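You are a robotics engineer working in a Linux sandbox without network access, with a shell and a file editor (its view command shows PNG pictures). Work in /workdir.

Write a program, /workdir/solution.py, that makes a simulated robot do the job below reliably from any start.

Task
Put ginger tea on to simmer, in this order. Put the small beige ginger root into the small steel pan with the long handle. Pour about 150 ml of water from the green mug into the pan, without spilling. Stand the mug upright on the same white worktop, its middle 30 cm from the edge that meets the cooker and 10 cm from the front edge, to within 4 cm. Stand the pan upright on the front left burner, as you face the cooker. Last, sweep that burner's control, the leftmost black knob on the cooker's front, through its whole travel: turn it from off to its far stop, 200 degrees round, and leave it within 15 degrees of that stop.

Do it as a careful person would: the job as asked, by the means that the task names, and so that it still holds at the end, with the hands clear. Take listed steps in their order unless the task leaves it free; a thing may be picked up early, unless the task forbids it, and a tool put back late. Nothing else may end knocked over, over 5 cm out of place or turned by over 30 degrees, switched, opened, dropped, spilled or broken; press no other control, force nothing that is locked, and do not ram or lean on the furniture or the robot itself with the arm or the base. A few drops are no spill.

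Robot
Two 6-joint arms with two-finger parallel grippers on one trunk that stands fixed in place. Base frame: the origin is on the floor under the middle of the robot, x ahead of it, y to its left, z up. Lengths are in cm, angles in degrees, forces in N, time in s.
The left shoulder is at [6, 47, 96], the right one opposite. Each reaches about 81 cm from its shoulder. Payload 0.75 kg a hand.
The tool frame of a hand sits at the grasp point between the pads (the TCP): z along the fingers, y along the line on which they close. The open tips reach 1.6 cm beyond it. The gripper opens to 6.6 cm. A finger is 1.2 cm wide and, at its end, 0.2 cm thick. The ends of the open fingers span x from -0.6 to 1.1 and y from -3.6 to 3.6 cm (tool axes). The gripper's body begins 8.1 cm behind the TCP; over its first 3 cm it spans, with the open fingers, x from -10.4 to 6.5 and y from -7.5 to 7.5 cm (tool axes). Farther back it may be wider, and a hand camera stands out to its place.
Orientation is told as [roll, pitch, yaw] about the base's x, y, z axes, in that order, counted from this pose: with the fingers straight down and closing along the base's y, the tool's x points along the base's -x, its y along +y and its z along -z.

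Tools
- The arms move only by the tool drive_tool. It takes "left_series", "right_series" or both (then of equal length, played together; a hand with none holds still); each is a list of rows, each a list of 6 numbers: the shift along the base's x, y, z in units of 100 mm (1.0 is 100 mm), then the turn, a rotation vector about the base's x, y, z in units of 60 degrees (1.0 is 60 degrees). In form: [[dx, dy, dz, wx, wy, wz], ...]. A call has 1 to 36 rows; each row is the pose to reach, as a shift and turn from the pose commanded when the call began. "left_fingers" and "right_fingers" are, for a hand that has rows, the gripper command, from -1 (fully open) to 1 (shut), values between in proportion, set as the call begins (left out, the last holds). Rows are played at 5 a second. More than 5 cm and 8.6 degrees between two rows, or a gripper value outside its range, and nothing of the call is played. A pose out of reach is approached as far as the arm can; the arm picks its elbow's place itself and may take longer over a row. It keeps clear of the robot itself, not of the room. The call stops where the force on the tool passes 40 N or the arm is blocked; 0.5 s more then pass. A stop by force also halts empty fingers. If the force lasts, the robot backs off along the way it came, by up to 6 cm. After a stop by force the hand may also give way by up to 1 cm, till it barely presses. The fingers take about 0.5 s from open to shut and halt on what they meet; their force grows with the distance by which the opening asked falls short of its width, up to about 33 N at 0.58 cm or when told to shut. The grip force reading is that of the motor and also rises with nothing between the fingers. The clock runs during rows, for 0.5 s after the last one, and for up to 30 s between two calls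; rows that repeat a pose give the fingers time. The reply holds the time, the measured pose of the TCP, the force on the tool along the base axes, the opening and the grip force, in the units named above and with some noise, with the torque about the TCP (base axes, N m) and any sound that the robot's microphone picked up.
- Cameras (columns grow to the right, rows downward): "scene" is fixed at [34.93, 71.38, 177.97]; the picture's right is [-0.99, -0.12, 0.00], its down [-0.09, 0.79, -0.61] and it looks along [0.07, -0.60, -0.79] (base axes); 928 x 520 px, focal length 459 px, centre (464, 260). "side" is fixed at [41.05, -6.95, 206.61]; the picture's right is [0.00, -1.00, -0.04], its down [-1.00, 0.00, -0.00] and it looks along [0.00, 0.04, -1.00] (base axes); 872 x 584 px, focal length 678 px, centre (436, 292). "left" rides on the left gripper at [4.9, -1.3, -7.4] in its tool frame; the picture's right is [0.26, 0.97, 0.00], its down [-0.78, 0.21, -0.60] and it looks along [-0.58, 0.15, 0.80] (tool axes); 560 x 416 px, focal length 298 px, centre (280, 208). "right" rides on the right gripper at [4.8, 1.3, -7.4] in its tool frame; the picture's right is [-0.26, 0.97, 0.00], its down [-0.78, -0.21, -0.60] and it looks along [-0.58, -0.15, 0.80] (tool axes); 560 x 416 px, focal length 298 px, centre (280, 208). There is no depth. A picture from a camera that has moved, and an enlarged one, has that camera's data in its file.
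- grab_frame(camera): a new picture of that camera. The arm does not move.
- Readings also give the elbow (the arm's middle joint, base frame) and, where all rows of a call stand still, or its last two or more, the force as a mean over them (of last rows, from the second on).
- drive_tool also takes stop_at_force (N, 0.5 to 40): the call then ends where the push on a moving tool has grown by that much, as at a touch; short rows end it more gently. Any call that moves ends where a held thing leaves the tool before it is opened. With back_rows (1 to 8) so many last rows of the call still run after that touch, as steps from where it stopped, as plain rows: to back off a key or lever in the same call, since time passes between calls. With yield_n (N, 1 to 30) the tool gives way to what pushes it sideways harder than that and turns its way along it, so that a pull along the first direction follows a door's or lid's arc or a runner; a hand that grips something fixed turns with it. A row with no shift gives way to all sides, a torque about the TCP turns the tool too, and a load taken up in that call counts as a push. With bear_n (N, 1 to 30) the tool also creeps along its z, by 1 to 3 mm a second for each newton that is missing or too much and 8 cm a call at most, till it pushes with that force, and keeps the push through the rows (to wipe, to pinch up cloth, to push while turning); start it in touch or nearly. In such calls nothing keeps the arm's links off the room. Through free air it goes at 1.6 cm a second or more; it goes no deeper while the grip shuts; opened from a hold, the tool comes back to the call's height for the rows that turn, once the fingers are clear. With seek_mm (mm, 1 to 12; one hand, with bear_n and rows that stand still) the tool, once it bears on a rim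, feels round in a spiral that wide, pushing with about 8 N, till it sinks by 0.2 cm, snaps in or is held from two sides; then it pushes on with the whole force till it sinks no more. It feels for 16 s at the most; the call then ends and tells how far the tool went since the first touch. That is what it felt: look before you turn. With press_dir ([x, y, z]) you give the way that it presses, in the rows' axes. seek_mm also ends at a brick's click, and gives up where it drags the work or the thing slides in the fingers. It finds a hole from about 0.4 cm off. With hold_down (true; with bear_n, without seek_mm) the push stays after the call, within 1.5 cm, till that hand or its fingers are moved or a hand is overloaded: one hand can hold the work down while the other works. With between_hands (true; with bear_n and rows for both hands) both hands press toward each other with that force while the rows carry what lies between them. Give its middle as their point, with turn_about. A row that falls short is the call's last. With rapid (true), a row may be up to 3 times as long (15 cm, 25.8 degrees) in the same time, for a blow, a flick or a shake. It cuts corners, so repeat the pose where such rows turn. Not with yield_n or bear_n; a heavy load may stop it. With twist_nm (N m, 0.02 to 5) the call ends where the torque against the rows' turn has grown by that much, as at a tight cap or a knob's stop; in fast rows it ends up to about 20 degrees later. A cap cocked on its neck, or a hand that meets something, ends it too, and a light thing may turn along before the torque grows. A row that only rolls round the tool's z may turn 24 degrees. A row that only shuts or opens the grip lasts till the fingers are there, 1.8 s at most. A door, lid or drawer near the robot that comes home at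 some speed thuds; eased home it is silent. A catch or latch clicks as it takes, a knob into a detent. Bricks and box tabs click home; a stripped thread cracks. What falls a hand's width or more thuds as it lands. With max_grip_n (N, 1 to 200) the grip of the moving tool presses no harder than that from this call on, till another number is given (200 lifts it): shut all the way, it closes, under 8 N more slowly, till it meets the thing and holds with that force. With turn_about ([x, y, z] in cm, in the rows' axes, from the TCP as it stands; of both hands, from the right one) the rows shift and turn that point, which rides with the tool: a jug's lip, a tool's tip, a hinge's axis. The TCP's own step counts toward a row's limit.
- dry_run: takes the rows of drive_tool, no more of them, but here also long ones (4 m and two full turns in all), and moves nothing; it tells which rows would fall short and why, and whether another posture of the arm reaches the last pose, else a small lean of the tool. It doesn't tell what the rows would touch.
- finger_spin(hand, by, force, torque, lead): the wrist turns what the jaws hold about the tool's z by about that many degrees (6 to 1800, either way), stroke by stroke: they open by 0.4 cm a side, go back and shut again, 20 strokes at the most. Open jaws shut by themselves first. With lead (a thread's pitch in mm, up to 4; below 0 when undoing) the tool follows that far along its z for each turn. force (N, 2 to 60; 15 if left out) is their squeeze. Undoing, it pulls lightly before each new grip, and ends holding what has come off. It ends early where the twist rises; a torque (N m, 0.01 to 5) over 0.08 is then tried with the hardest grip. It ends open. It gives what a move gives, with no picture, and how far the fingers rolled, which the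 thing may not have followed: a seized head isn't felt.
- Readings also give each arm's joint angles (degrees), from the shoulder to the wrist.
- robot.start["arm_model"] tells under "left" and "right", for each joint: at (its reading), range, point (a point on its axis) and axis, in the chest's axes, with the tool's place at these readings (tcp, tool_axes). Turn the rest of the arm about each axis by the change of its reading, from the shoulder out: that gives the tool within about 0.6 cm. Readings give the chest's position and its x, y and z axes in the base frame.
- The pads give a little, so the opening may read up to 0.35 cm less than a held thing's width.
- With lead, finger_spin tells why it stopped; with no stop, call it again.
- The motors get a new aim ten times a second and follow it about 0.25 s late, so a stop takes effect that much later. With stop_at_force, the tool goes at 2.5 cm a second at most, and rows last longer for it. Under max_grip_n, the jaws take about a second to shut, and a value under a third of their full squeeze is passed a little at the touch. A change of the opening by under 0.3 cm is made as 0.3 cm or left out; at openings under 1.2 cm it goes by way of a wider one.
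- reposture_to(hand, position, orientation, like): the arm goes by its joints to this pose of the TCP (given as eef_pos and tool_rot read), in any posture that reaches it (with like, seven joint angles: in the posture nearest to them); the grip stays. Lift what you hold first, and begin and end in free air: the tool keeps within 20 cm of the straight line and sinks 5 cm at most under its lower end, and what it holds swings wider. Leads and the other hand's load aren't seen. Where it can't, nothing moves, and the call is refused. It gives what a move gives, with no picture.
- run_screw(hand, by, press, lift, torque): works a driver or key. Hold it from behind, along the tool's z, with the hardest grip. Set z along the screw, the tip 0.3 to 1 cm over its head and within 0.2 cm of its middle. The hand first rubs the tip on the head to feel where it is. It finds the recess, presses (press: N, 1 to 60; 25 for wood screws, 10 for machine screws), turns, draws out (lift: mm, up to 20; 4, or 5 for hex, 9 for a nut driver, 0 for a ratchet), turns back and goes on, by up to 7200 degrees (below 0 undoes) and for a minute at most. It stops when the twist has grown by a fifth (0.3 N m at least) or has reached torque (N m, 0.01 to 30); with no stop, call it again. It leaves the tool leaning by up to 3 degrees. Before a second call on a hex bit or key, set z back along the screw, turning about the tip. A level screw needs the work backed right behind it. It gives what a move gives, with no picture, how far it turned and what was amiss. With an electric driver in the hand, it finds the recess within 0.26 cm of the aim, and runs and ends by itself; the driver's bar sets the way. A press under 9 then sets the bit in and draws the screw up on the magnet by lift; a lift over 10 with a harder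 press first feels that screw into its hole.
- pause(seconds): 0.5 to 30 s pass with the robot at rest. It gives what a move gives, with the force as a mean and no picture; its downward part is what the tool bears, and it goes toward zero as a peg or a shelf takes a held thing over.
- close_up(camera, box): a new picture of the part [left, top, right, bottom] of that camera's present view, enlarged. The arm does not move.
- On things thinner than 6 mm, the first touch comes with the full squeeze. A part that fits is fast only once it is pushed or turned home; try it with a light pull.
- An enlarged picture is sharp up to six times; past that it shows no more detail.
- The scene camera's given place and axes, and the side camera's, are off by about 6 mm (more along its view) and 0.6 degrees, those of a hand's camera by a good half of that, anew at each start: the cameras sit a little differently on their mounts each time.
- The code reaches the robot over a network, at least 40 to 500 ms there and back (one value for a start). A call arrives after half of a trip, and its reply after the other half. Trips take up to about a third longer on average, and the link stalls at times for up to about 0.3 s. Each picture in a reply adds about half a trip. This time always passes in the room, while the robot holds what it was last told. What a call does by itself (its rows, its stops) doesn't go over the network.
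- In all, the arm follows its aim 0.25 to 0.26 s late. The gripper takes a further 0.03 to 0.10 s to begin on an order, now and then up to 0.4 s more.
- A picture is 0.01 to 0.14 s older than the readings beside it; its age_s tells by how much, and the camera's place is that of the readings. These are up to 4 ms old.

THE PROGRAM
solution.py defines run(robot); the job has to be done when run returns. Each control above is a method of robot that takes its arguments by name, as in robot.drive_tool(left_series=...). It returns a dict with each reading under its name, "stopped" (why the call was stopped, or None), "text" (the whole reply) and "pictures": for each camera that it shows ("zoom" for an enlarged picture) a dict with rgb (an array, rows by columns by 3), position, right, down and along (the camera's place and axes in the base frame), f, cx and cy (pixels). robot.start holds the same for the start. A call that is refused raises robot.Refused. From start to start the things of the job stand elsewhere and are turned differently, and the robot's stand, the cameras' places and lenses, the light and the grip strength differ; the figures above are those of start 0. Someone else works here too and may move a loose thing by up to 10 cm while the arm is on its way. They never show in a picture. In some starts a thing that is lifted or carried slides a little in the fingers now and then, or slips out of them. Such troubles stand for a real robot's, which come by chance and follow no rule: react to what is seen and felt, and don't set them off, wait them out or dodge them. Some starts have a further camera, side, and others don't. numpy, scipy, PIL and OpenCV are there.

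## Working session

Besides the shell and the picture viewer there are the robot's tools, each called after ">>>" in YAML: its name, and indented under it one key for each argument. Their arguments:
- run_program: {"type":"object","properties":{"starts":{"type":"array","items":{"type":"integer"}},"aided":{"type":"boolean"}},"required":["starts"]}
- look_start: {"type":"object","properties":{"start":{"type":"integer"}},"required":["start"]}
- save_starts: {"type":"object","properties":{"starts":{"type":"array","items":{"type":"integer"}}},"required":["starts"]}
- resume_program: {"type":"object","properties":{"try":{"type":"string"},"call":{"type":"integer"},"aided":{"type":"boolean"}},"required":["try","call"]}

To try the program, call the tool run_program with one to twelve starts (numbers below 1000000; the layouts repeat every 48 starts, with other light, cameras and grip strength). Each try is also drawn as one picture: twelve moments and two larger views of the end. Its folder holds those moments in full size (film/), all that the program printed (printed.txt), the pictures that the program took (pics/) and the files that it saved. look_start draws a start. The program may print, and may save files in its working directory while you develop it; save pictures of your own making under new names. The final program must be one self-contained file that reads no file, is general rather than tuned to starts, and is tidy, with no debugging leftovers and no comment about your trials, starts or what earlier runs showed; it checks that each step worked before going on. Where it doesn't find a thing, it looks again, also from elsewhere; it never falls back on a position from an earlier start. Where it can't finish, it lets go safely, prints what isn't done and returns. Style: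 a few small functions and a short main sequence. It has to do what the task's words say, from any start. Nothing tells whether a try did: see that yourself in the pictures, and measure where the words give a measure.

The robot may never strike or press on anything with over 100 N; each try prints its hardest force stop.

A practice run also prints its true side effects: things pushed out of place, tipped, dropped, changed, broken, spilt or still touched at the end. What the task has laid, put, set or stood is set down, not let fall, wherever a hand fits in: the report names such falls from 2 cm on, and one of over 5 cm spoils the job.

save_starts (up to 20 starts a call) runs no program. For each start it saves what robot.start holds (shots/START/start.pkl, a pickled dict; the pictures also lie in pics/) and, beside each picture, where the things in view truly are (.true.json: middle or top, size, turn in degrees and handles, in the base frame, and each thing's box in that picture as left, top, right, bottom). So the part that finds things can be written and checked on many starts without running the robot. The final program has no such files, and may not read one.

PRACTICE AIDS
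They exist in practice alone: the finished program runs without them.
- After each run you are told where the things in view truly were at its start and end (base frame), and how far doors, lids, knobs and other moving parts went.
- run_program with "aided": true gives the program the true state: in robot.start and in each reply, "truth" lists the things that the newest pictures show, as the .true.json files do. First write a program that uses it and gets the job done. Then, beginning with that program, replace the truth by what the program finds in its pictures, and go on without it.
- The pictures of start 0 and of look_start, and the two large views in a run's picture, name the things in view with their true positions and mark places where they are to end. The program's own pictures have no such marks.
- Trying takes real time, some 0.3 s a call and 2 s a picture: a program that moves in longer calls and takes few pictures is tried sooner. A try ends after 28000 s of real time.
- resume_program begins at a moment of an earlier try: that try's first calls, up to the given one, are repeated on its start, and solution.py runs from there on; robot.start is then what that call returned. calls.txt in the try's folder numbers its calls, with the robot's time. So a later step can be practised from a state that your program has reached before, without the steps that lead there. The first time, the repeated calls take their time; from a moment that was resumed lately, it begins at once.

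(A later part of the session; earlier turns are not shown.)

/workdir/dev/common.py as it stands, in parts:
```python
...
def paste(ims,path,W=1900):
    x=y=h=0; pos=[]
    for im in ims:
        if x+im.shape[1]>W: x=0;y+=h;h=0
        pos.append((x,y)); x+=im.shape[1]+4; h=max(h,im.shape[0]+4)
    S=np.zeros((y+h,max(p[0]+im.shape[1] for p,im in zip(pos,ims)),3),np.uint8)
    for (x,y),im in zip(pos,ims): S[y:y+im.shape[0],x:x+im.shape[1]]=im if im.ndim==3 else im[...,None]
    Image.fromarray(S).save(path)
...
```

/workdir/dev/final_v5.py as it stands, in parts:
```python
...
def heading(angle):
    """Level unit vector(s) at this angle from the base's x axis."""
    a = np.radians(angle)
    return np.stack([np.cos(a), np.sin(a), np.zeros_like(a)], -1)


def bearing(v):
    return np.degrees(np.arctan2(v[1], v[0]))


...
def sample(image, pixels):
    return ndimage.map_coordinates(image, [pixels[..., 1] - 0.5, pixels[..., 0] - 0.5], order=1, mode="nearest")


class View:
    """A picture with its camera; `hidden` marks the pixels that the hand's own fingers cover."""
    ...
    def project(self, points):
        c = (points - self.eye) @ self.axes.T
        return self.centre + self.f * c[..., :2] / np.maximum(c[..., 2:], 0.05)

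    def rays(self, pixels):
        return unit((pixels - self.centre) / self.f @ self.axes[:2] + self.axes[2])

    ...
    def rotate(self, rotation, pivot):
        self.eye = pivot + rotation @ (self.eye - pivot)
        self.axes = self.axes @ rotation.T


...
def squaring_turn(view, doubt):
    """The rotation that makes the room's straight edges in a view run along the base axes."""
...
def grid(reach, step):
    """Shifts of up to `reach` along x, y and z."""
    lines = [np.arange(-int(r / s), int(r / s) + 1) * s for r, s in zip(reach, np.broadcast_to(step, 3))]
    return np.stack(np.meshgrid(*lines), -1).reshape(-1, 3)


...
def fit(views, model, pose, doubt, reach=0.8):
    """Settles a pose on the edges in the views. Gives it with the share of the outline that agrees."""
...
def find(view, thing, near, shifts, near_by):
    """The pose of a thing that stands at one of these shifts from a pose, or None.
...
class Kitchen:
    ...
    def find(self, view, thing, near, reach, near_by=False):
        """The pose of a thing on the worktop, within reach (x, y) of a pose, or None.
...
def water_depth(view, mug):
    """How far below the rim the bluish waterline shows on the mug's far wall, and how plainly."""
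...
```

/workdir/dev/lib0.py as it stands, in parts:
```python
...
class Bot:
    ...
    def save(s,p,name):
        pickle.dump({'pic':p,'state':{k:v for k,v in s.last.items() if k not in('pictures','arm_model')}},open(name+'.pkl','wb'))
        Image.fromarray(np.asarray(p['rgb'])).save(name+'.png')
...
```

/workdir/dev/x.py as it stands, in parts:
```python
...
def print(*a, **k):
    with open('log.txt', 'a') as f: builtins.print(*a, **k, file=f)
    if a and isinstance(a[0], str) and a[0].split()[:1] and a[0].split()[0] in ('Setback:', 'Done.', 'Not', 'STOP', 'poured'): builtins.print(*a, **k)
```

>>> run_program:
  starts: [28801,28804,28808,28809,28820,28825,28827,28831,28837,28839,28845,28846]

```text
start 28801: the program ran to its end; ended at 434 s after 234 calls; force stops 0; side effects: none; picture: runs/098_start28801/film.png
truly, at the start (base frame, cm): ginger root middle [33.5, -2.9, 92.4], turned 70.0 degrees; milk pan middle [51.9, 1.8, 96.3], turned -125.0 degrees; mug middle [38.5, 12.9, 96.1], turned 150.0 degrees; left worktop top [44.0, 23.0, 91.4], turned -90.0 degrees; front left ring top [46.5, -26.5, 94.6], turned -90.0 degrees; front left knob middle [26.8, -22.9, 85.3], turned to 0.0 degrees (shut 0.0, open 200.0); burner cap middle [46.5, -26.5, 92.7], turned -90.0 degrees; back left knob middle [26.8, -34.0, 85.3], turned to 0.0 degrees (shut 0.0, open 200.0); orange middle [64.9, 29.8, 98.0], turned -54.0 degrees; pink gerbera middle [71.2, -1.4, 115.6], turned -90.0 degrees
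truly, at the end (base frame, cm): ginger root middle [45.7, -24.1, 96.1], turned 135.0 degrees; milk pan middle [41.7, -31.1, 99.5], turned -124.0 degrees; mug middle [39.6, 20.8, 96.1], turned 159.0 degrees; left worktop top [44.0, 23.0, 91.4], turned -90.0 degrees; front left ring top [46.5, -26.5, 94.6], turned -90.0 degrees; front left knob middle [26.8, -22.9, 85.3], turned to 200.0 degrees (shut 0.0, open 200.0); back right knob middle [26.8, -60.0, 85.3], turned to 0.0 degrees (shut 0.0, open 200.0); back left knob middle [26.8, -34.0, 85.3], turned to 0.0 degrees (shut 0.0, open 200.0); burner cap middle [46.5, -67.5, 92.7], turned -90.0 degrees; burner cap middle [46.5, -26.5, 92.7], turned -90.0 degrees; front right knob middle [26.8, -71.1, 85.3], turned to 0.0 degrees (shut 0.0, open 200.0); right hob grate middle [58.1, -64.7, 92.7], turned -90.0 degrees; left hob grate middle [58.1, -29.4, 92.7], turned -90.0 degrees; orange middle [64.9, 29.8, 98.0], turned -54.0 degrees
truly, parts that move: front left knob turns from 0 (shut) to 200 (open) degrees: 0 at the start, 0 to 200 on the way, 200 at the end; back left knob turns from 0 (shut) to 200 (open) degrees: 0 at the start, 0 to 0 on the way, 0 at the end; back right knob turns from 0 (shut) to 200 (open) degrees: 0 at the start, 0 to 0 on the way, 0 at the end; front right knob turns from 0 (shut) to 200 (open) degrees: 0 at the start, 0 to 0 on the way, 0 at the end; utensil drawer slides from 0 (shut) to 400 (open) mm: 0 at the start, 0 to 0 on the way, 0 at the end; oven door turns from 0 (shut) to 88 (open) degrees: -0 at the start, -0 to -0 on the way, -0 at the end
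Done.

start 28804: the program ran to its end; ended at 421 s after 238 calls; force stops 0; side effects: none; picture: runs/098_start28804/film.png
truly, at the start (base frame, cm): ginger root middle [35.0, 9.2, 92.4], turned 86.0 degrees; milk pan middle [51.9, 11.9, 96.3], turned -125.0 degrees; mug middle [38.4, 22.9, 96.1], turned 150.0 degrees; left worktop top [44.0, 33.0, 91.4], turned -90.0 degrees; front left ring top [46.5, -16.5, 94.6], turned -90.0 degrees; front left knob middle [26.8, -12.9, 85.3], turned to 0.0 degrees (shut 0.0, open 200.0); burner cap middle [46.5, -57.5, 92.7], turned -90.0 degrees; back right knob middle [26.8, -50.0, 85.3], turned to 0.0 degrees (shut 0.0, open 200.0); front right knob middle [26.8, -61.1, 85.3], turned to 0.0 degrees (shut 0.0, open 200.0); right hob grate middle [58.2, -54.6, 92.7], turned -90.0 degrees; back left knob middle [26.8, -24.0, 85.3], turned to 0.0 degrees (shut 0.0, open 200.0); burner cap middle [46.5, -16.5, 92.7], turned -90.0 degrees; left hob grate middle [58.2, -19.4, 92.7], turned -90.0 degrees; pink gerbera middle [71.2, 8.6, 115.6], turned -90.0 degrees; apple middle [65.5, 25.2, 97.5], turned -104.0 degrees
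truly, at the end (base frame, cm): ginger root middle [46.9, -16.1, 96.1], turned 144.0 degrees; milk pan middle [42.3, -22.5, 99.5], turned -128.0 degrees; mug middle [40.2, 32.3, 96.1], turned 147.0 degrees; left worktop top [44.0, 33.0, 91.4], turned -90.0 degrees; front left ring top [46.5, -16.5, 94.6], turned -90.0 degrees; front left knob middle [26.8, -12.9, 85.3], turned to 200.0 degrees (shut 0.0, open 200.0); back right knob middle [26.8, -50.0, 85.3], turned to 0.0 degrees (shut 0.0, open 200.0); burner cap middle [46.5, -57.5, 92.7], turned -90.0 degrees; front right knob middle [26.8, -61.1, 85.3], turned to 0.0 degrees (shut 0.0, open 200.0); right hob grate middle [58.2, -54.6, 92.7], turned -90.0 degrees; back left knob middle [26.8, -24.0, 85.3], turned to 0.0 degrees (shut 0.0, open 200.0); orange middle [64.9, 39.8, 98.0], turned -54.0 degrees; burner cap middle [46.5, -16.5, 92.7], turned -90.0 degrees; left hob grate middle [58.2, -19.3, 92.7], turned -90.0 degrees
truly, parts that move: front left knob turns from 0 (shut) to 200 (open) degrees: 0 at the start, 0 to 200 on the way, 200 at the end; back right knob turns from 0 (shut) to 200 (open) degrees: 0 at the start, 0 to 0 on the way, 0 at the end; front right knob turns from 0 (shut) to 200 (open) degrees: 0 at the start, 0 to 0 on the way, 0 at the end; back left knob turns from 0 (shut) to 200 (open) degrees: 0 at the start, 0 to 0 on the way, 0 at the end; utensil drawer slides from 0 (shut) to 400 (open) mm: 0 at the start, 0 to 0 on the way, 0 at the end; oven door turns from 0 (shut) to 88 (open) degrees: -0 at the start, -0 to -0 on the way, -0 at the end
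Done.

start 28808: the program ran to its end; ended at 484 s after 307 calls; force stops 0; side effects: ginger root was let fall 2 cm into its place; picture: runs/098_start28808/film.png
truly, at the start (base frame, cm): ginger root middle [43.6, -3.0, 92.4], turned 64.0 degrees; milk pan middle [61.9, 1.9, 96.3], turned -125.0 degrees; mug middle [48.4, 12.9, 96.1], turned 150.0 degrees; left worktop top [54.0, 23.0, 91.4], turned -90.0 degrees; front left ring top [56.5, -26.5, 94.6], turned -90.0 degrees; front left knob middle [36.8, -22.9, 85.3], turned to 0.0 degrees (shut 0.0, open 200.0); back right knob middle [36.8, -60.0, 85.3], turned to 0.0 degrees (shut 0.0, open 200.0); back left knob middle [36.8, -34.0, 85.3], turned to 0.0 degrees (shut 0.0, open 200.0); front right knob middle [36.8, -71.1, 85.3], turned to 0.0 degrees (shut 0.0, open 200.0); burner cap middle [56.5, -67.5, 92.7], turned -90.0 degrees; burner cap middle [56.5, -26.5, 92.7], turned -90.0 degrees
truly, at the end (base frame, cm): ginger root middle [58.5, -26.2, 96.1], turned 138.0 degrees; milk pan middle [52.1, -33.0, 99.5], turned -131.0 degrees; mug middle [50.0, 19.2, 96.1], turned 169.0 degrees; left worktop top [54.0, 23.0, 91.4], turned -90.0 degrees; front left ring top [56.5, -26.5, 94.6], turned -90.0 degrees; front left knob middle [36.8, -22.9, 85.3], turned to 200.0 degrees (shut 0.0, open 200.0); back right knob middle [36.8, -60.0, 85.3], turned to 0.0 degrees (shut 0.0, open 200.0); back left knob middle [36.8, -34.0, 85.3], turned to 0.0 degrees (shut 0.0, open 200.0); front right knob middle [36.8, -71.1, 85.3], turned to 0.0 degrees (shut 0.0, open 200.0); burner cap middle [56.5, -67.5, 92.7], turned -90.0 degrees; burner cap middle [56.5, -26.5, 92.7], turned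 -90.0 degrees
truly, parts that move: front left knob turns from 0 (shut) to 200 (open) degrees: 0 at the start, 0 to 200 on the way, 200 at the end; back right knob turns from 0 (shut) to 200 (open) degrees: 0 at the start, 0 to 0 on the way, 0 at the end; back left knob turns from 0 (shut) to 200 (open) degrees: 0 at the start, 0 to 0 on the way, 0 at the end; front right knob turns from 0 (shut) to 200 (open) degrees: 0 at the start, 0 to 0 on the way, 0 at the end; utensil drawer slides from 0 (shut) to 400 (open) mm: 0 at the start, 0 to 0 on the way, 0 at the end; oven door turns from 0 (shut) to 88 (open) degrees: -0 at the start, -0 to -0 on the way, -0 at the end
Done.

start 28809: the program ran to its end; ended at 435 s after 217 calls; force stops 0; side effects: ginger root was let fall 3 cm into its place; picture: runs/098_start28809/film.png
truly, at the start (base frame, cm): ginger root middle [34.2, -9.9, 92.4], turned -83.0 degrees; milk pan middle [51.9, -8.1, 96.3], turned -125.0 degrees; mug middle [38.4, 2.9, 96.1], turned 150.0 degrees; left worktop top [44.0, 13.0, 91.4], turned -90.0 degrees; front left ring top [46.5, -36.5, 94.6], turned -90.0 degrees; front left knob middle [26.8, -32.9, 85.3], turned to 0.0 degrees (shut 0.0, open 200.0); burner cap middle [46.5, -36.5, 92.7], turned -90.0 degrees; pink gerbera middle [71.2, -11.4, 115.6], turned -90.0 degrees; back left knob middle [26.8, -44.0, 85.3], turned to 0.0 degrees (shut 0.0, open 200.0); left hob grate middle [58.2, -39.4, 92.7], turned -90.0 degrees
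truly, at the end (base frame, cm): ginger root middle [46.7, -36.3, 96.2], turned -44.0 degrees; milk pan middle [41.3, -42.2, 99.5], turned -124.0 degrees; mug middle [40.1, 10.6, 96.1], turned 157.0 degrees; left worktop top [44.0, 13.0, 91.4], turned -90.0 degrees; front left ring top [46.5, -36.5, 94.6], turned -90.0 degrees; front left knob middle [26.8, -32.9, 85.3], turned to 200.0 degrees (shut 0.0, open 200.0); back left knob middle [26.8, -44.0, 85.3], turned to 0.0 degrees (shut 0.0, open 200.0); burner cap middle [46.5, -36.5, 92.7], turned -90.0 degrees; left hob grate middle [58.2, -39.3, 92.7], turned -90.0 degrees; back right knob middle [26.8, -70.0, 85.3], turned to 0.0 degrees (shut 0.0, open 200.0); burner cap middle [46.5, -77.5, 92.7], turned -90.0 degrees
truly, parts that move: front left knob turns from 0 (shut) to 200 (open) degrees: 0 at the start, 0 to 200 on the way, 200 at the end; back left knob turns from 0 (shut) to 200 (open) degrees: 0 at the start, 0 to 0 on the way, 0 at the end; back right knob turns from 0 (shut) to 200 (open) degrees: 0 at the start, 0 to 0 on the way, 0 at the end; utensil drawer slides from 0 (shut) to 400 (open) mm: 0 at the start, 0 to 0 on the way, 0 at the end; front right knob turns from 0 (shut) to 200 (open) degrees: 0 at the start, 0 to 0 on the way, 0 at the end; oven door turns from 0 (shut) to 88 (open) degrees: -0 at the start, -0 to -0 on the way, -0 at the end
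Done.

start 28820: the program ran to its end; ended at 479 s after 290 calls; force stops 0; side effects: none; picture: runs/098_start28820/film.png
truly, at the start (base frame, cm): ginger root middle [39.5, 11.9, 92.4], turned -85.0 degrees; milk pan middle [56.9, 11.9, 96.3], turned -125.0 degrees; mug middle [43.4, 22.9, 96.1], turned 150.0 degrees; left worktop top [49.0, 33.0, 91.4], turned -90.0 degrees; front left ring top [51.5, -16.5, 94.6], turned -90.0 degrees; front left knob middle [31.8, -12.9, 85.3], turned to 0.0 degrees (shut 0.0, open 200.0); back right knob middle [31.8, -50.0, 85.3], turned to 0.0 degrees (shut 0.0, open 200.0); burner cap middle [51.5, -57.5, 92.7], turned -90.0 degrees; front right knob middle [31.8, -61.1, 85.3], turned to 0.0 degrees (shut 0.0, open 200.0); back left knob middle [31.8, -24.0, 85.3], turned to 0.0 degrees (shut 0.0, open 200.0); right hob grate middle [63.2, -54.6, 92.7], turned -90.0 degrees; burner cap middle [51.5, -16.5, 92.7], turned -90.0 degrees
truly, at the end (base frame, cm): ginger root middle [50.7, -16.3, 96.1], turned -29.0 degrees; milk pan middle [46.4, -23.0, 99.5], turned -126.0 degrees; mug middle [45.6, 30.4, 96.1], turned 166.0 degrees; left worktop top [49.0, 33.0, 91.4], turned -90.0 degrees; front left ring top [51.5, -16.5, 94.6], turned -90.0 degrees; front left knob middle [31.8, -12.9, 85.3], turned to 200.0 degrees (shut 0.0, open 200.0); back right knob middle [31.8, -50.0, 85.3], turned to 0.0 degrees (shut 0.0, open 200.0); front right knob middle [31.8, -61.1, 85.3], turned to 0.0 degrees (shut 0.0, open 200.0); burner cap middle [51.5, -57.5, 92.7], turned -90.0 degrees; back left knob middle [31.8, -24.0, 85.3], turned to 0.0 degrees (shut 0.0, open 200.0); right hob grate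 middle [63.2, -54.6, 92.7], turned -90.0 degrees; burner cap middle [51.5, -16.5, 92.7], turned -90.0 degrees
truly, parts that move: front left knob turns from 0 (shut) to 200 (open) degrees: 0 at the start, 0 to 200 on the way, 200 at the end; back right knob turns from 0 (shut) to 200 (open) degrees: 0 at the start, 0 to 0 on the way, 0 at the end; front right knob turns from 0 (shut) to 200 (open) degrees: 0 at the start, 0 to 0 on the way, 0 at the end; back left knob turns from 0 (shut) to 200 (open) degrees: 0 at the start, 0 to 0 on the way, 0 at the end; utensil drawer slides from 0 (shut) to 400 (open) mm: 0 at the start, 0 to 0 on the way, 0 at the end; oven door turns from 0 (shut) to 88 (open) degrees: -0 at the start, -0 to -0 on the way, -0 at the end
Done.

start 28825: the program ran to its end; ended at 409 s after 233 calls; force stops 0; side effects: ginger root was let fall 3 cm into its place; picture: runs/098_start28825/film.png
truly, at the start (base frame, cm): ginger root middle [43.6, 1.6, 92.4], turned -80.0 degrees; milk pan middle [61.9, 1.9, 96.3], turned -125.0 degrees; mug middle [48.4, 12.9, 96.1], turned 150.0 degrees; left worktop top [54.0, 23.0, 91.4], turned -90.0 degrees; front left ring top [56.5, -26.5, 94.6], turned -90.0 degrees; front left knob middle [36.8, -22.9, 85.3], turned to 0.0 degrees (shut 0.0, open 200.0); back left knob middle [36.8, -34.0, 85.3], turned to 0.0 degrees (shut 0.0, open 200.0); back right knob middle [36.8, -60.0, 85.3], turned to 0.0 degrees (shut 0.0, open 200.0); front right knob middle [36.8, -71.1, 85.3], turned to 0.0 degrees (shut 0.0, open 200.0); burner cap middle [56.5, -26.5, 92.7], turned -90.0 degrees; burner cap middle [56.5, -67.5, 92.7], turned -90.0 degrees
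truly, at the end (base frame, cm): ginger root middle [55.8, -27.8, 96.2], turned -27.0 degrees; milk pan middle [50.9, -33.1, 99.5], turned -125.0 degrees; mug middle [50.4, 21.1, 96.1], turned 161.0 degrees; left worktop top [54.0, 23.0, 91.4], turned -90.0 degrees; front left ring top [56.5, -26.5, 94.6], turned -90.0 degrees; front left knob middle [36.8, -22.9, 85.3], turned to 200.0 degrees (shut 0.0, open 200.0); back left knob middle [36.8, -34.0, 85.3], turned to 0.0 degrees (shut 0.0, open 200.0); back right knob middle [36.8, -60.0, 85.3], turned to 0.0 degrees (shut 0.0, open 200.0); front right knob middle [36.8, -71.1, 85.3], turned to 0.0 degrees (shut 0.0, open 200.0); burner cap middle [56.5, -26.5, 92.7], turned -90.0 degrees; burner cap middle [56.5, -67.5, 92.7], turned -90.0 degrees
truly, parts that move: front left knob turns from 0 (shut) to 200 (open) degrees: 0 at the start, 0 to 200 on the way, 200 at the end; back left knob turns from 0 (shut) to 200 (open) degrees: 0 at the start, 0 to 0 on the way, 0 at the end; back right knob turns from 0 (shut) to 200 (open) degrees: 0 at the start, 0 to 0 on the way, 0 at the end; front right knob turns from 0 (shut) to 200 (open) degrees: 0 at the start, 0 to 0 on the way, 0 at the end; utensil drawer slides from 0 (shut) to 400 (open) mm: 0 at the start, 0 to 0 on the way, 0 at the end; oven door turns from 0 (shut) to 88 (open) degrees: -0 at the start, -0 to -0 on the way, -0 at the end
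Done.

start 28827: the program ran to its end; ended at 508 s after 292 calls; force stops 0; side effects: none; picture: runs/098_start28827/film.png
truly, at the start (base frame, cm): ginger root middle [38.2, 4.4, 92.4], turned -72.0 degrees; milk pan middle [56.9, 6.9, 96.3], turned -125.0 degrees; mug middle [43.4, 17.9, 96.1], turned 150.0 degrees; left worktop top [49.0, 28.0, 91.4], turned -90.0 degrees; front left ring top [51.5, -21.5, 94.6], turned -90.0 degrees; front left knob middle [31.8, -17.9, 85.3], turned to 0.0 degrees (shut 0.0, open 200.0); back right knob middle [31.8, -55.0, 85.3], turned to 0.0 degrees (shut 0.0, open 200.0); burner cap middle [51.5, -62.5, 92.7], turned -90.0 degrees; back left knob middle [31.8, -29.0, 85.3], turned to 0.0 degrees (shut 0.0, open 200.0); front right knob middle [31.8, -66.1, 85.3], turned to 0.0 degrees (shut 0.0, open 200.0); burner cap middle [51.5, -21.5, 92.7], turned -90.0 degrees; right hob grate middle [63.2, -59.6, 92.7], turned -90.0 degrees; left hob grate middle [63.2, -24.4, 92.7], turned -90.0 degrees
truly, at the end (base frame, cm): ginger root middle [50.4, -20.6, 96.1], turned -31.0 degrees; milk pan middle [47.0, -27.2, 99.5], turned -123.0 degrees; mug middle [46.1, 27.7, 96.1], turned 146.0 degrees; left worktop top [49.0, 28.0, 91.4], turned -90.0 degrees; front left ring top [51.5, -21.5, 94.6], turned -90.0 degrees; front left knob middle [31.8, -17.9, 85.3], turned to 197.2 degrees (shut 0.0, open 200.0); back right knob middle [31.8, -55.0, 85.3], turned to 0.0 degrees (shut 0.0, open 200.0); back left knob middle [31.8, -29.0, 85.3], turned to 0.0 degrees (shut 0.0, open 200.0); front right knob middle [31.8, -66.1, 85.3], turned to 0.0 degrees (shut 0.0, open 200.0); burner cap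 middle [51.5, -62.5, 92.7], turned -90.0 degrees; burner cap middle [51.5, -21.5, 92.7], turned -90.0 degrees; right hob grate middle [63.2, -59.6, 92.7], turned -90.0 degrees
truly, parts that move: front left knob turns from 0 (shut) to 200 (open) degrees: 0 at the start, 0 to 200 on the way, 197.2 at the end; back right knob turns from 0 (shut) to 200 (open) degrees: 0 at the start, 0 to 0 on the way, 0 at the end; back left knob turns from 0 (shut) to 200 (open) degrees: 0 at the start, 0 to 0 on the way, 0 at the end; front right knob turns from 0 (shut) to 200 (open) degrees: 0 at the start, 0 to 0 on the way, 0 at the end; utensil drawer slides from 0 (shut) to 400 (open) mm: 0 at the start, 0 to 0 on the way, 0 at the end; oven door turns from 0 (shut) to 88 (open) degrees: -0 at the start, -0 to -0 on the way, -0 at the end
Done.

start 28831: the program ran to its end; ended at 449 s after 270 calls; force stops 0; side effects: none; picture: runs/098_start28831/film.png
truly, at the start (base frame, cm): ginger root middle [38.6, 10.8, 92.4], turned 86.0 degrees; milk pan middle [56.9, 16.9, 96.3], turned -125.0 degrees; mug middle [43.4, 27.9, 96.1], turned 150.0 degrees; left worktop top [49.0, 38.0, 91.4], turned -90.0 degrees; front left ring top [51.5, -11.5, 94.6], turned -90.0 degrees; front left knob middle [31.8, -7.9, 85.3], turned to 0.0 degrees (shut 0.0, open 200.0); back right knob middle [31.8, -45.0, 85.3], turned to 0.0 degrees (shut 0.0, open 200.0); front right knob middle [31.8, -56.1, 85.3], turned to 0.0 degrees (shut 0.0, open 200.0); burner cap middle [51.5, -52.5, 92.7], turned -90.0 degrees; right hob grate middle [63.2, -49.6, 92.7], turned -90.0 degrees; back left knob middle [31.8, -19.0, 85.3], turned to 0.0 degrees (shut 0.0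, open 200.0)
truly, at the end (base frame, cm): ginger root middle [51.2, -10.5, 96.1], turned 153.0 degrees; milk pan middle [46.3, -16.7, 99.5], turned -130.0 degrees; mug middle [45.3, 35.8, 96.1], turned 160.0 degrees; left worktop top [49.0, 38.0, 91.4], turned -90.0 degrees; front left ring top [51.5, -11.5, 94.6], turned -90.0 degrees; front left knob middle [31.8, -7.9, 85.3], turned to 200.0 degrees (shut 0.0, open 200.0); back right knob middle [31.8, -45.0, 85.3], turned to 0.0 degrees (shut 0.0, open 200.0); front right knob middle [31.8, -56.1, 85.3], turned to 0.0 degrees (shut 0.0, open 200.0); burner cap middle [51.5, -52.5, 92.7], turned -90.0 degrees; right hob grate middle [63.2, -49.6, 92.7], turned -90.0 degrees; back left knob middle [31.8, -19.0, 85.3], turned to 0.0 degrees (shut 0.0, open 200.0)
truly, parts that move: front left knob turns from 0 (shut) to 200 (open) degrees: 0 at the start, 0 to 200 on the way, 200 at the end; back right knob turns from 0 (shut) to 200 (open) degrees: 0 at the start, 0 to 0 on the way, 0 at the end; front right knob turns from 0 (shut) to 200 (open) degrees: 0 at the start, 0 to 0 on the way, 0 at the end; back left knob turns from 0 (shut) to 200 (open) degrees: 0 at the start, 0 to 0 on the way, 0 at the end; utensil drawer slides from 0 (shut) to 400 (open) mm: 0 at the start, 0 to 0 on the way, 0 at the end; oven door turns from 0 (shut) to 88 (open) degrees: -0 at the start, -0 to -0 on the way, -0 at the end
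Done.

start 28837: the program ran to its end; ended at 426 s after 225 calls; force stops 0; side effects: none; picture: runs/098_start28837/film.png
truly, at the start (base frame, cm): ginger root middle [38.2, 4.6, 92.4], turned -107.0 degrees; milk pan middle [56.9, 6.9, 96.3], turned -125.0 degrees; mug middle [43.4, 17.9, 96.1], turned 150.0 degrees; left worktop top [49.0, 28.0, 91.4], turned -90.0 degrees; front left ring top [51.5, -21.5, 94.6], turned -90.0 degrees; front left knob middle [31.8, -17.9, 85.3], turned to 0.0 degrees (shut 0.0, open 200.0); back right knob middle [31.8, -55.0, 85.3], turned to 0.0 degrees (shut 0.0, open 200.0); burner cap middle [51.5, -62.5, 92.7], turned -90.0 degrees; back left knob middle [31.8, -29.0, 85.3], turned to 0.0 degrees (shut 0.0, open 200.0); front right knob middle [31.8, -66.1, 85.3], turned to 0.0 degrees (shut 0.0, open 200.0); burner cap middle [51.5, -21.5, 92.7], turned -90.0 degrees; right hob grate middle [63.2, -59.6, 92.7], turned -90.0 degrees; left hob grate middle [63.2, -24.4, 92.7], turned -90.0 degrees
truly, at the end (base frame, cm): ginger root middle [50.8, -20.7, 96.1], turned -28.0 degrees; milk pan middle [46.6, -27.0, 99.5], turned -125.0 degrees; mug middle [45.0, 25.0, 96.1], turned 164.0 degrees; left worktop top [49.0, 28.0, 91.4], turned -90.0 degrees; front left ring top [51.5, -21.5, 94.6], turned -90.0 degrees; front left knob middle [31.8, -17.9, 85.3], turned to 200.0 degrees (shut 0.0, open 200.0); back right knob middle [31.8, -55.0, 85.3], turned to 0.0 degrees (shut 0.0, open 200.0); back left knob middle [31.8, -29.0, 85.3], turned to 0.0 degrees (shut 0.0, open 200.0); front right knob middle [31.8, -66.1, 85.3], turned to 0.0 degrees (shut 0.0, open 200.0); burner cap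 middle [51.5, -62.5, 92.7], turned -90.0 degrees; burner cap middle [51.5, -21.5, 92.7], turned -90.0 degrees; right hob grate middle [63.2, -59.6, 92.7], turned -90.0 degrees
truly, parts that move: front left knob turns from 0 (shut) to 200 (open) degrees: 0 at the start, 0 to 200 on the way, 200 at the end; back right knob turns from 0 (shut) to 200 (open) degrees: 0 at the start, 0 to 0 on the way, 0 at the end; back left knob turns from 0 (shut) to 200 (open) degrees: 0 at the start, 0 to 0 on the way, 0 at the end; front right knob turns from 0 (shut) to 200 (open) degrees: 0 at the start, 0 to 0 on the way, 0 at the end; utensil drawer slides from 0 (shut) to 400 (open) mm: 0 at the start, 0 to 0 on the way, 0 at the end; oven door turns from 0 (shut) to 88 (open) degrees: -0 at the start, -0 to -0 on the way, -0 at the end
Done.

start 28839: the program ran to its end; ended at 412 s after 266 calls; force stops 0; side effects: none; picture: runs/098_start28839/film.png
truly, at the start (base frame, cm): ginger root middle [39.1, 12.6, 92.4], turned 74.0 degrees; milk pan middle [56.9, 16.9, 96.3], turned -125.0 degrees; mug middle [43.4, 27.9, 96.1], turned 150.0 degrees; left worktop top [49.0, 38.0, 91.4], turned -90.0 degrees; front left ring top [51.5, -11.5, 94.6], turned -90.0 degrees; front left knob middle [31.8, -7.9, 85.3], turned to 0.0 degrees (shut 0.0, open 200.0); back right knob middle [31.8, -45.0, 85.3], turned to 0.0 degrees (shut 0.0, open 200.0); front right knob middle [31.8, -56.1, 85.3], turned to 0.0 degrees (shut 0.0, open 200.0); burner cap middle [51.5, -52.5, 92.7], turned -90.0 degrees; right hob grate middle [63.2, -49.6, 92.7], turned -90.0 degrees; back left knob middle [31.8, -19.0, 85.3], turned to 0.0 degrees (shut 0.0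, open 200.0)
truly, at the end (base frame, cm): ginger root middle [50.4, -11.2, 96.1], turned 154.0 degrees; milk pan middle [46.2, -17.3, 99.5], turned -128.0 degrees; mug middle [45.4, 35.6, 96.1], turned 160.0 degrees; left worktop top [49.0, 38.0, 91.4], turned -90.0 degrees; front left ring top [51.5, -11.5, 94.6], turned -90.0 degrees; front left knob middle [31.8, -7.9, 85.3], turned to 200.0 degrees (shut 0.0, open 200.0); back right knob middle [31.8, -45.0, 85.3], turned to 0.0 degrees (shut 0.0, open 200.0); front right knob middle [31.8, -56.1, 85.3], turned to 0.0 degrees (shut 0.0, open 200.0); burner cap middle [51.5, -52.5, 92.7], turned -90.0 degrees; right hob grate middle [63.2, -49.6, 92.7], turned -90.0 degrees; back left knob middle [31.8, -19.0, 85.3], turned to 0.0 degrees (shut 0.0, open 200.0)
truly, parts that move: front left knob turns from 0 (shut) to 200 (open) degrees: 0 at the start, 0 to 200 on the way, 200 at the end; back right knob turns from 0 (shut) to 200 (open) degrees: 0 at the start, 0 to 0 on the way, 0 at the end; front right knob turns from 0 (shut) to 200 (open) degrees: 0 at the start, 0 to 0 on the way, 0 at the end; back left knob turns from 0 (shut) to 200 (open) degrees: 0 at the start, 0 to 0 on the way, 0 at the end; utensil drawer slides from 0 (shut) to 400 (open) mm: 0 at the start, 0 to 0 on the way, 0 at the end; oven door turns from 0 (shut) to 88 (open) degrees: -0 at the start, -0 to -0 on the way, -0 at the end
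Done.

start 28845: the program ran to its end; ended at 418 s after 230 calls; force stops 0; side effects: none; picture: runs/098_start28845/film.png
truly, at the start (base frame, cm): ginger root middle [34.6, -0.6, 92.4], turned 88.0 degrees; milk pan middle [51.9, 1.9, 96.3], turned -125.0 degrees; mug middle [38.4, 12.9, 96.1], turned 150.0 degrees; left worktop top [44.0, 23.0, 91.4], turned -90.0 degrees; front left ring top [46.5, -26.5, 94.6], turned -90.0 degrees; front left knob middle [26.8, -22.9, 85.3], turned to 0.0 degrees (shut 0.0, open 200.0); back left knob middle [26.8, -34.0, 85.3], turned to 0.0 degrees (shut 0.0, open 200.0); back right knob middle [26.8, -60.0, 85.3], turned to 0.0 degrees (shut 0.0, open 200.0); burner cap middle [46.5, -26.5, 92.7], turned -90.0 degrees; burner cap middle [46.5, -67.5, 92.7], turned -90.0 degrees; left hob grate middle [58.2, -29.4, 92.7], turned -90.0 degrees; right hob grate middle [58.2, -64.6, 92.7], turned -90.0 degrees; front right knob middle [26.8, -71.1, 85.3], turned to 0.0 degrees (shut 0.0, open 200.0); orange middle [64.9, 29.8, 98.0], turned -54.0 degrees; orange middle [70.2, 35.9, 99.2], turned -110.0 degrees
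truly, at the end (base frame, cm): ginger root middle [45.8, -25.5, 96.1], turned 139.0 degrees; milk pan middle [41.3, -32.2, 99.5], turned -124.0 degrees; mug middle [40.6, 21.8, 96.1], turned 152.0 degrees; left worktop top [44.0, 23.0, 91.4], turned -90.0 degrees; front left ring top [46.5, -26.5, 94.6], turned -90.0 degrees; front left knob middle [26.8, -22.9, 85.3], turned to 200.0 degrees (shut 0.0, open 200.0); back right knob middle [26.8, -60.0, 85.3], turned to 0.0 degrees (shut 0.0, open 200.0); back left knob middle [26.8, -34.0, 85.3], turned to 0.0 degrees (shut 0.0, open 200.0); burner cap middle [46.5, -67.5, 92.7], turned -90.0 degrees; burner cap middle [46.5, -26.5, 92.7], turned -90.0 degrees; front right knob middle [26.8, -71.1, 85.3], turned to 0.0 degrees (shut 0.0, open 200.0); right hob grate middle [58.2, -64.6, 92.7], turned -90.0 degrees; left hob grate middle [58.2, -29.3, 92.7], turned -90.0 degrees
truly, parts that move: front left knob turns from 0 (shut) to 200 (open) degrees: 0 at the start, 0 to 200 on the way, 200 at the end; back left knob turns from 0 (shut) to 200 (open) degrees: 0 at the start, 0 to 0 on the way, 0 at the end; back right knob turns from 0 (shut) to 200 (open) degrees: 0 at the start, 0 to 0 on the way, 0 at the end; front right knob turns from 0 (shut) to 200 (open) degrees: 0 at the start, 0 to 0 on the way, 0 at the end; utensil drawer slides from 0 (shut) to 400 (open) mm: 0 at the start, 0 to 0 on the way, 0 at the end; oven door turns from 0 (shut) to 88 (open) degrees: -0 at the start, -0 to -0 on the way, -0 at the end
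Done.

start 28846: the program ran to its end; ended at 444 s after 238 calls; force stops 0; side effects: ginger root was let fall 3 cm into its place; picture: runs/098_start28846/film.png
truly, at the start (base frame, cm): ginger root middle [39.3, -6.9, 92.4], turned -94.0 degrees; milk pan middle [56.9, -3.2, 96.3], turned -125.0 degrees; mug middle [43.5, 7.9, 96.1], turned 150.0 degrees; left worktop top [49.0, 18.0, 91.4], turned -90.0 degrees; front left ring top [51.5, -31.5, 94.6], turned -90.0 degrees; front left knob middle [31.8, -27.9, 85.3], turned to 0.0 degrees (shut 0.0, open 200.0); burner cap middle [51.5, -31.5, 92.7], turned -90.0 degrees; back left knob middle [31.8, -39.0, 85.3], turned to 0.0 degrees (shut 0.0, open 200.0)
truly, at the end (base frame, cm): ginger root middle [52.2, -30.0, 96.1], turned -53.0 degrees; milk pan middle [47.5, -35.9, 99.5], turned -124.0 degrees; mug middle [45.6, 16.0, 96.1], turned 159.0 degrees; left worktop top [49.0, 18.0, 91.4], turned -90.0 degrees; front left ring top [51.5, -31.5, 94.6], turned -90.0 degrees; front left knob middle [31.8, -27.9, 85.3], turned to 200.0 degrees (shut 0.0, open 200.0); back left knob middle [31.8, -39.0, 85.3], turned to 0.0 degrees (shut 0.0, open 200.0); back right knob middle [31.8, -65.0, 85.3], turned to 0.0 degrees (shut 0.0, open 200.0); burner cap middle [51.5, -31.5, 92.7], turned -90.0 degrees; burner cap middle [51.5, -72.5, 92.7], turned -90.0 degrees; front right knob middle [31.8, -76.1, 85.3], turned to 0.0 degrees (shut 0.0, open 200.0); left hob grate middle [63.1, -34.4, 92.7], turned -90.0 degrees
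truly, parts that move: front left knob turns from 0 (shut) to 200 (open) degrees: 0 at the start, 0 to 200 on the way, 200 at the end; back left knob turns from 0 (shut) to 200 (open) degrees: 0 at the start, 0 to 0 on the way, 0 at the end; back right knob turns from 0 (shut) to 200 (open) degrees: 0 at the start, 0 to 0 on the way, 0 at the end; front right knob turns from 0 (shut) to 200 (open) degrees: 0 at the start, 0 to 0 on the way, 0 at the end; utensil drawer slides from 0 (shut) to 400 (open) mm: 0 at the start, 0 to 0 on the way, 0 at the end; oven door turns from 0 (shut) to 88 (open) degrees: -0 at the start, -0 to -0 on the way, -0 at the end
Done.
```

```bash
cd /workdir; python3 dev/t46.py 098 2>&1 | tail -14; for s in 28808 28820 28827 28831 28839; do echo $s pauses: $(grep -c pause runs/098_start$s/calls.txt); done
```

```text
runs/098_start28801 [231, 215, 238, 109, 98, None] poured 127.5
runs/098_start28804 [229, 214, 200, 51, 68, 81] poured 146.0
runs/098_start28808 [209, 208, 193, 87, 69, 62, 85, 64, 64, 80, 52, 65] poured 143.0
runs/098_start28809 [221, 216, 214, 77, 66, 77] poured 139.0
runs/098_start28820 [215, 202, 195, 80, 56, 57, 51, 29, 28] poured 148.5
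runs/098_start28825 [208, 202, 199, 72, None, 38] poured 147.0
runs/098_start28827 [211, 206, 208, 67, 46, 55] poured 153.0
runs/098_start28831 [203, 199, 199, 42, 63, 66] poured 136.0
runs/098_start28837 [212, 208, 208, 56, 58, 68] poured 150.0
runs/098_start28839 [205, 202, 205, 50, 46, 47] poured 158.0
runs/098_start28845 [227, 208, 210, 58, 60, 51] poured 152.0
runs/098_start28846 [211, 207, 201, 54, 52, 49] poured 155.0
28808 pauses: 1
28820 pauses: 2
28827 pauses: 1
28831 pauses: 1
28839 pauses: 1
```

```bash
cd /workdir; python3 - <<'E'
from PIL import Image
import glob
ims=[]
for s in (28801,28820):
    ps=sorted(glob.glob(f'runs/098_start{s}/pics/*.png'))
    z=[b for a,b in zip(ps,ps[1:]) if a.endswith('left.png') and b.endswith('zoom.png') and not a.endswith('000_left.png')]
    print(z)
    if s==28801: pick=[z[0],z[1],z[2],z[3],z[4],z[5]]
    else: pick=[z[4],z[5],z[8]]
    ims+=[Image.open(p).convert('RGB').resize((480,356)) for p in pick]
W=Image.new('RGB',(480*3,356*3))
for i,m in enumerate(ims): W.paste(m,(480*(i%3),356*(i//3)))
W.save('dev/v_a.png')
E
```

```text
['runs/098_start28801/pics/058_zoom.png', 'runs/098_start28801/pics/063_zoom.png', 'runs/098_start28801/pics/069_zoom.png', 'runs/098_start28801/pics/134_zoom.png', 'runs/098_start28801/pics/139_zoom.png', 'runs/098_start28801/pics/144_zoom.png']
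['runs/098_start28820/pics/051_zoom.png', 'runs/098_start28820/pics/056_zoom.png', 'runs/098_start28820/pics/062_zoom.png', 'runs/098_start28820/pics/123_zoom.png', 'runs/098_start28820/pics/128_zoom.png', 'runs/098_start28820/pics/133_zoom.png', 'runs/098_start28820/pics/191_zoom.png', 'runs/098_start28820/pics/195_zoom.png', 'runs/098_start28820/pics/200_zoom.png']
```

View /workdir/dev/v_a.png

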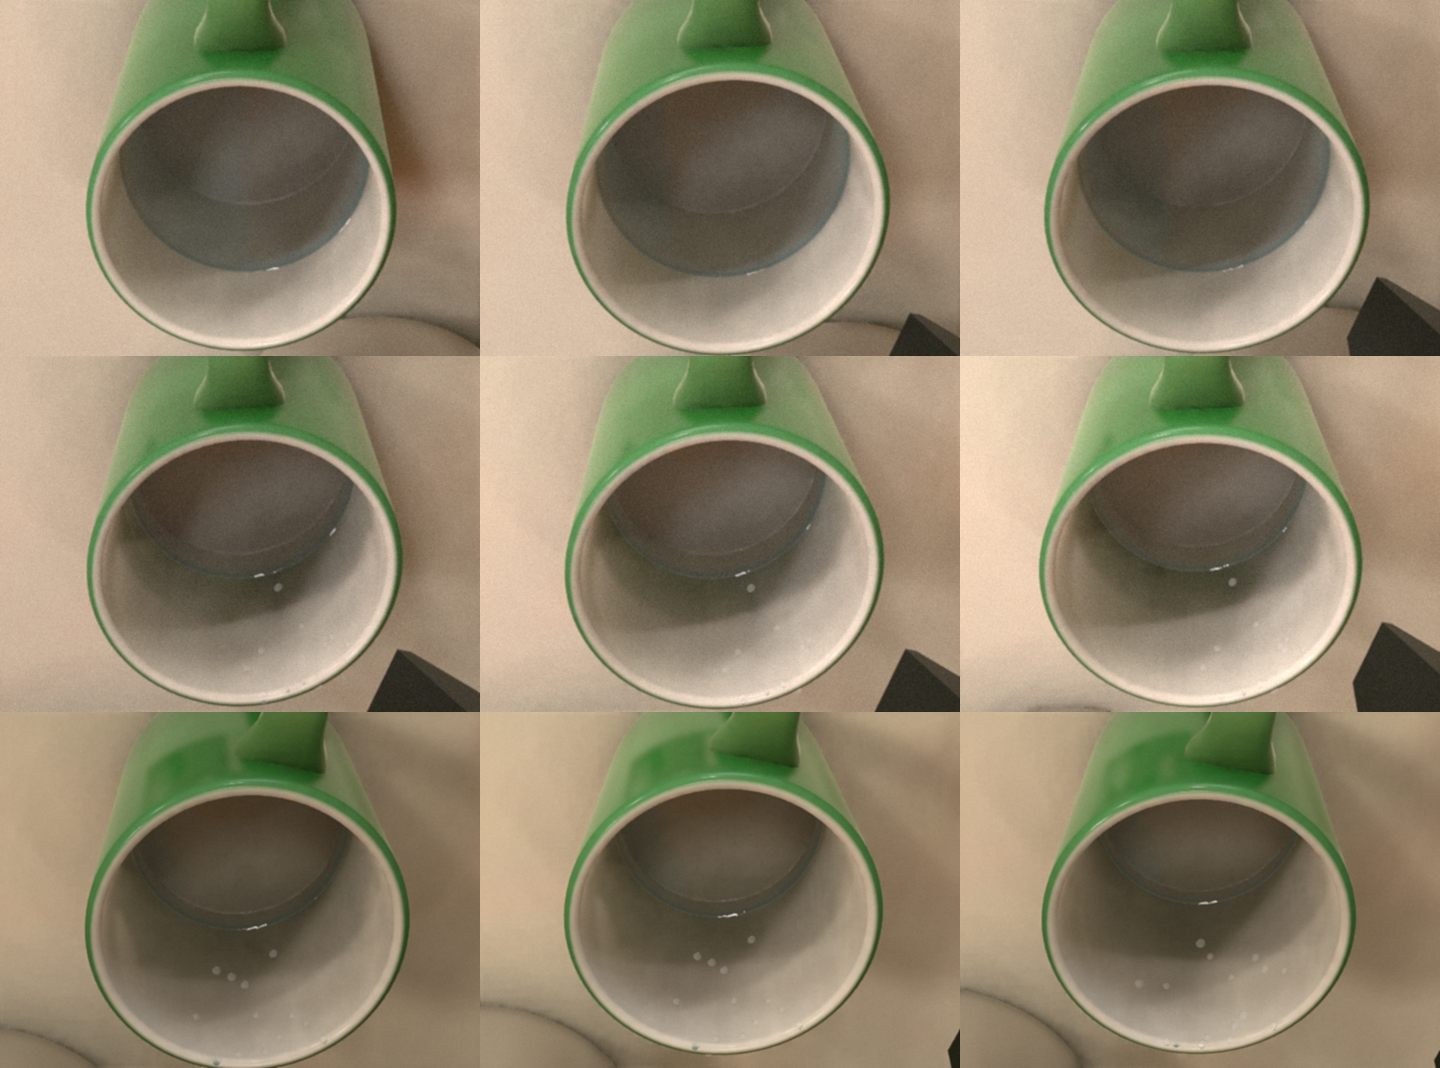

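```bash
cd /workdir; cat > dev/t48.py <<'E'
# collects mug close-ups with fitted poses
import sys, glob, json, os, pickle
import numpy as np
from PIL import Image
from multiprocessing import Pool
sys.path.insert(0, 'dev')
import final_v5 as S
def load(p):
    d = json.load(open(p[:-4] + '.json')); d['rgb'] = np.array(Image.open(p).convert('RGB')); return S.View(d)
def views(item):
    v, z = load(item['a']), load(item['b'])
    v.rotate(item['R'], v.eye); z.rotate(item['R'], z.eye)
    return v, z
def one(ab):
    a, b = ab
    v, z = load(a), load(b)
    aimed = z.rays(z.size[None] / 2.0)[0]
    R = S.squaring_turn(v, 3.0)
    at = z.eye + aimed * (S.WORKTOP_Z + 7 - z.eye[2]) / aimed[2] - 7 * S.Z
    v.rotate(R, v.eye); z.rotate(R, z.eye)
    best = S.find(v, S.MUG, np.r_[at, 150, 0, 0], S.grid((4, 4, 1.6), 0.8), True)
    if best is None: return None
    mug, score = S.fit([v, z], S.mug_model, best, [1, 1, 1, 5, 0, 0], 0.3)
    depth, plain = S.water_depth(z, mug)
    return dict(a=a, b=b, R=R, mug=mug, score=score, depth=depth, plain=plain, run=a.split('/')[1])
if __name__ == '__main__':
    jobs = []
    for r in sys.argv[1:]:
        for run in sorted(glob.glob(f'runs/{r}_*')):
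            pics = sorted(glob.glob(run + '/pics/*.png'))
            jobs += [(a, b) for a, b in zip(pics, pics[1:]) if a.endswith('left.png') and b.endswith('zoom.png') and not a.endswith('000_left.png')]
    print(len(jobs))
    with Pool(os.cpu_count()) as p: out = [o for o in p.map(one, jobs) if o]
    pickle.dump(out, open('dev/mugs.pkl', 'wb')); print(len(out))
E
nproc; time OMP_NUM_THREADS=1 OPENBLAS_NUM_THREADS=1 python3 dev/t48.py 089 094 098 088; grep -n "def look" -A22 src/d_arm.py | head -60; grep -n "^def mug_body" -A8 src/c_models.py
```

```text
2
309
309
266:    def look(self, level=True):
267-        """A picture of the hand's camera, set square by the room's edges."""
268-        view = View(self.call("grab_frame", camera=self.side)["pictures"][self.side])
269-        view.hide_fingers(self.place, self.read_axes, self.opening)
270-        if level:
271-            self.skew = self.read_axes.T @ squaring_turn(view, 3.0) @ self.read_axes
272-        view.rotate(self.axes @ self.read_axes.T, self.place)
273-        return view
274-
275-    def hide_load(self, view):
276-        if self.load:
277-            view.hide(placed(1.08 * self.load.cloud, self.held_pose()))
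278-        return view
22:def mug_body(eye):
23-    facing = bearing(eye)
24-    half = np.degrees(np.arccos(MUG_RADIUS / max(norm(eye[:2]), MUG_RADIUS + 0.1)))
25-    heights = np.linspace(1, MUG_HEIGHT - 0.5, 14)[:, None] * Z
26-    edges = [curve_edge(MUG_RADIUS * heading(a) + heights, -heading(a), eye, "green")
27-             for a in (facing - half, facing + half)]
28-    front = heading(facing + np.linspace(-0.9, 0.9, 20) * half)
29-    around = heading(facing + np.linspace(-180, 180, 36, endpoint=False))
30-    if eye[2] > -2.5:
real	5m19.674s
user	10m23.766s
sys	0m3.722s
```

```bash
cd /workdir; cat > dev/t49.py <<'E'
import sys, pickle
import numpy as np
from PIL import Image, ImageDraw
sys.path.insert(0, 'dev')
import final_v5 as S
from t48 import views
from scipy import ndimage
M = pickle.load(open('dev/mugs.pkl', 'rb'))
rng = np.random.default_rng(int(sys.argv[1]))
pick = rng.choice(len(M), 24, replace=False)
W = Image.new('RGB', (6*230, 4*250))
for k, i in enumerate(pick):
    m = M[i]; v, z = views(m); mug = m['mug']
    depths = np.arange(0, 10, 0.04)
    rim = mug[:3] + S.MUG_HEIGHT*S.Z + S.MUG_BORE*S.heading(S.bearing(mug[:3]-z.eye) + np.linspace(-85, 85, 220))
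    P = z.project(rim - depths[:, None, None]*S.Z)
    im = np.stack([S.sample(np.log(z.rgb[..., c]+5), P) for c in range(3)], -1)
    im = im - ndimage.gaussian_filter(im, (12, 12, 0))
    T = Image.fromarray(np.clip(128 + im*700, 0, 255).astype(np.uint8)); d = ImageDraw.Draw(T)
    d.text((2, 2), f"{m['run'][-5:]} {m['depth']:.2f}", fill=(255, 255, 0)); y = m['depth']/0.04; d.line([(0, y), (12, y)], fill=(255, 0, 0))
    W.paste(T, (230*(k % 6), 250*(k//6)))
W.save('dev/v_a.png')
E
python3 dev/t49.py 0
```

```text
(no output)
```

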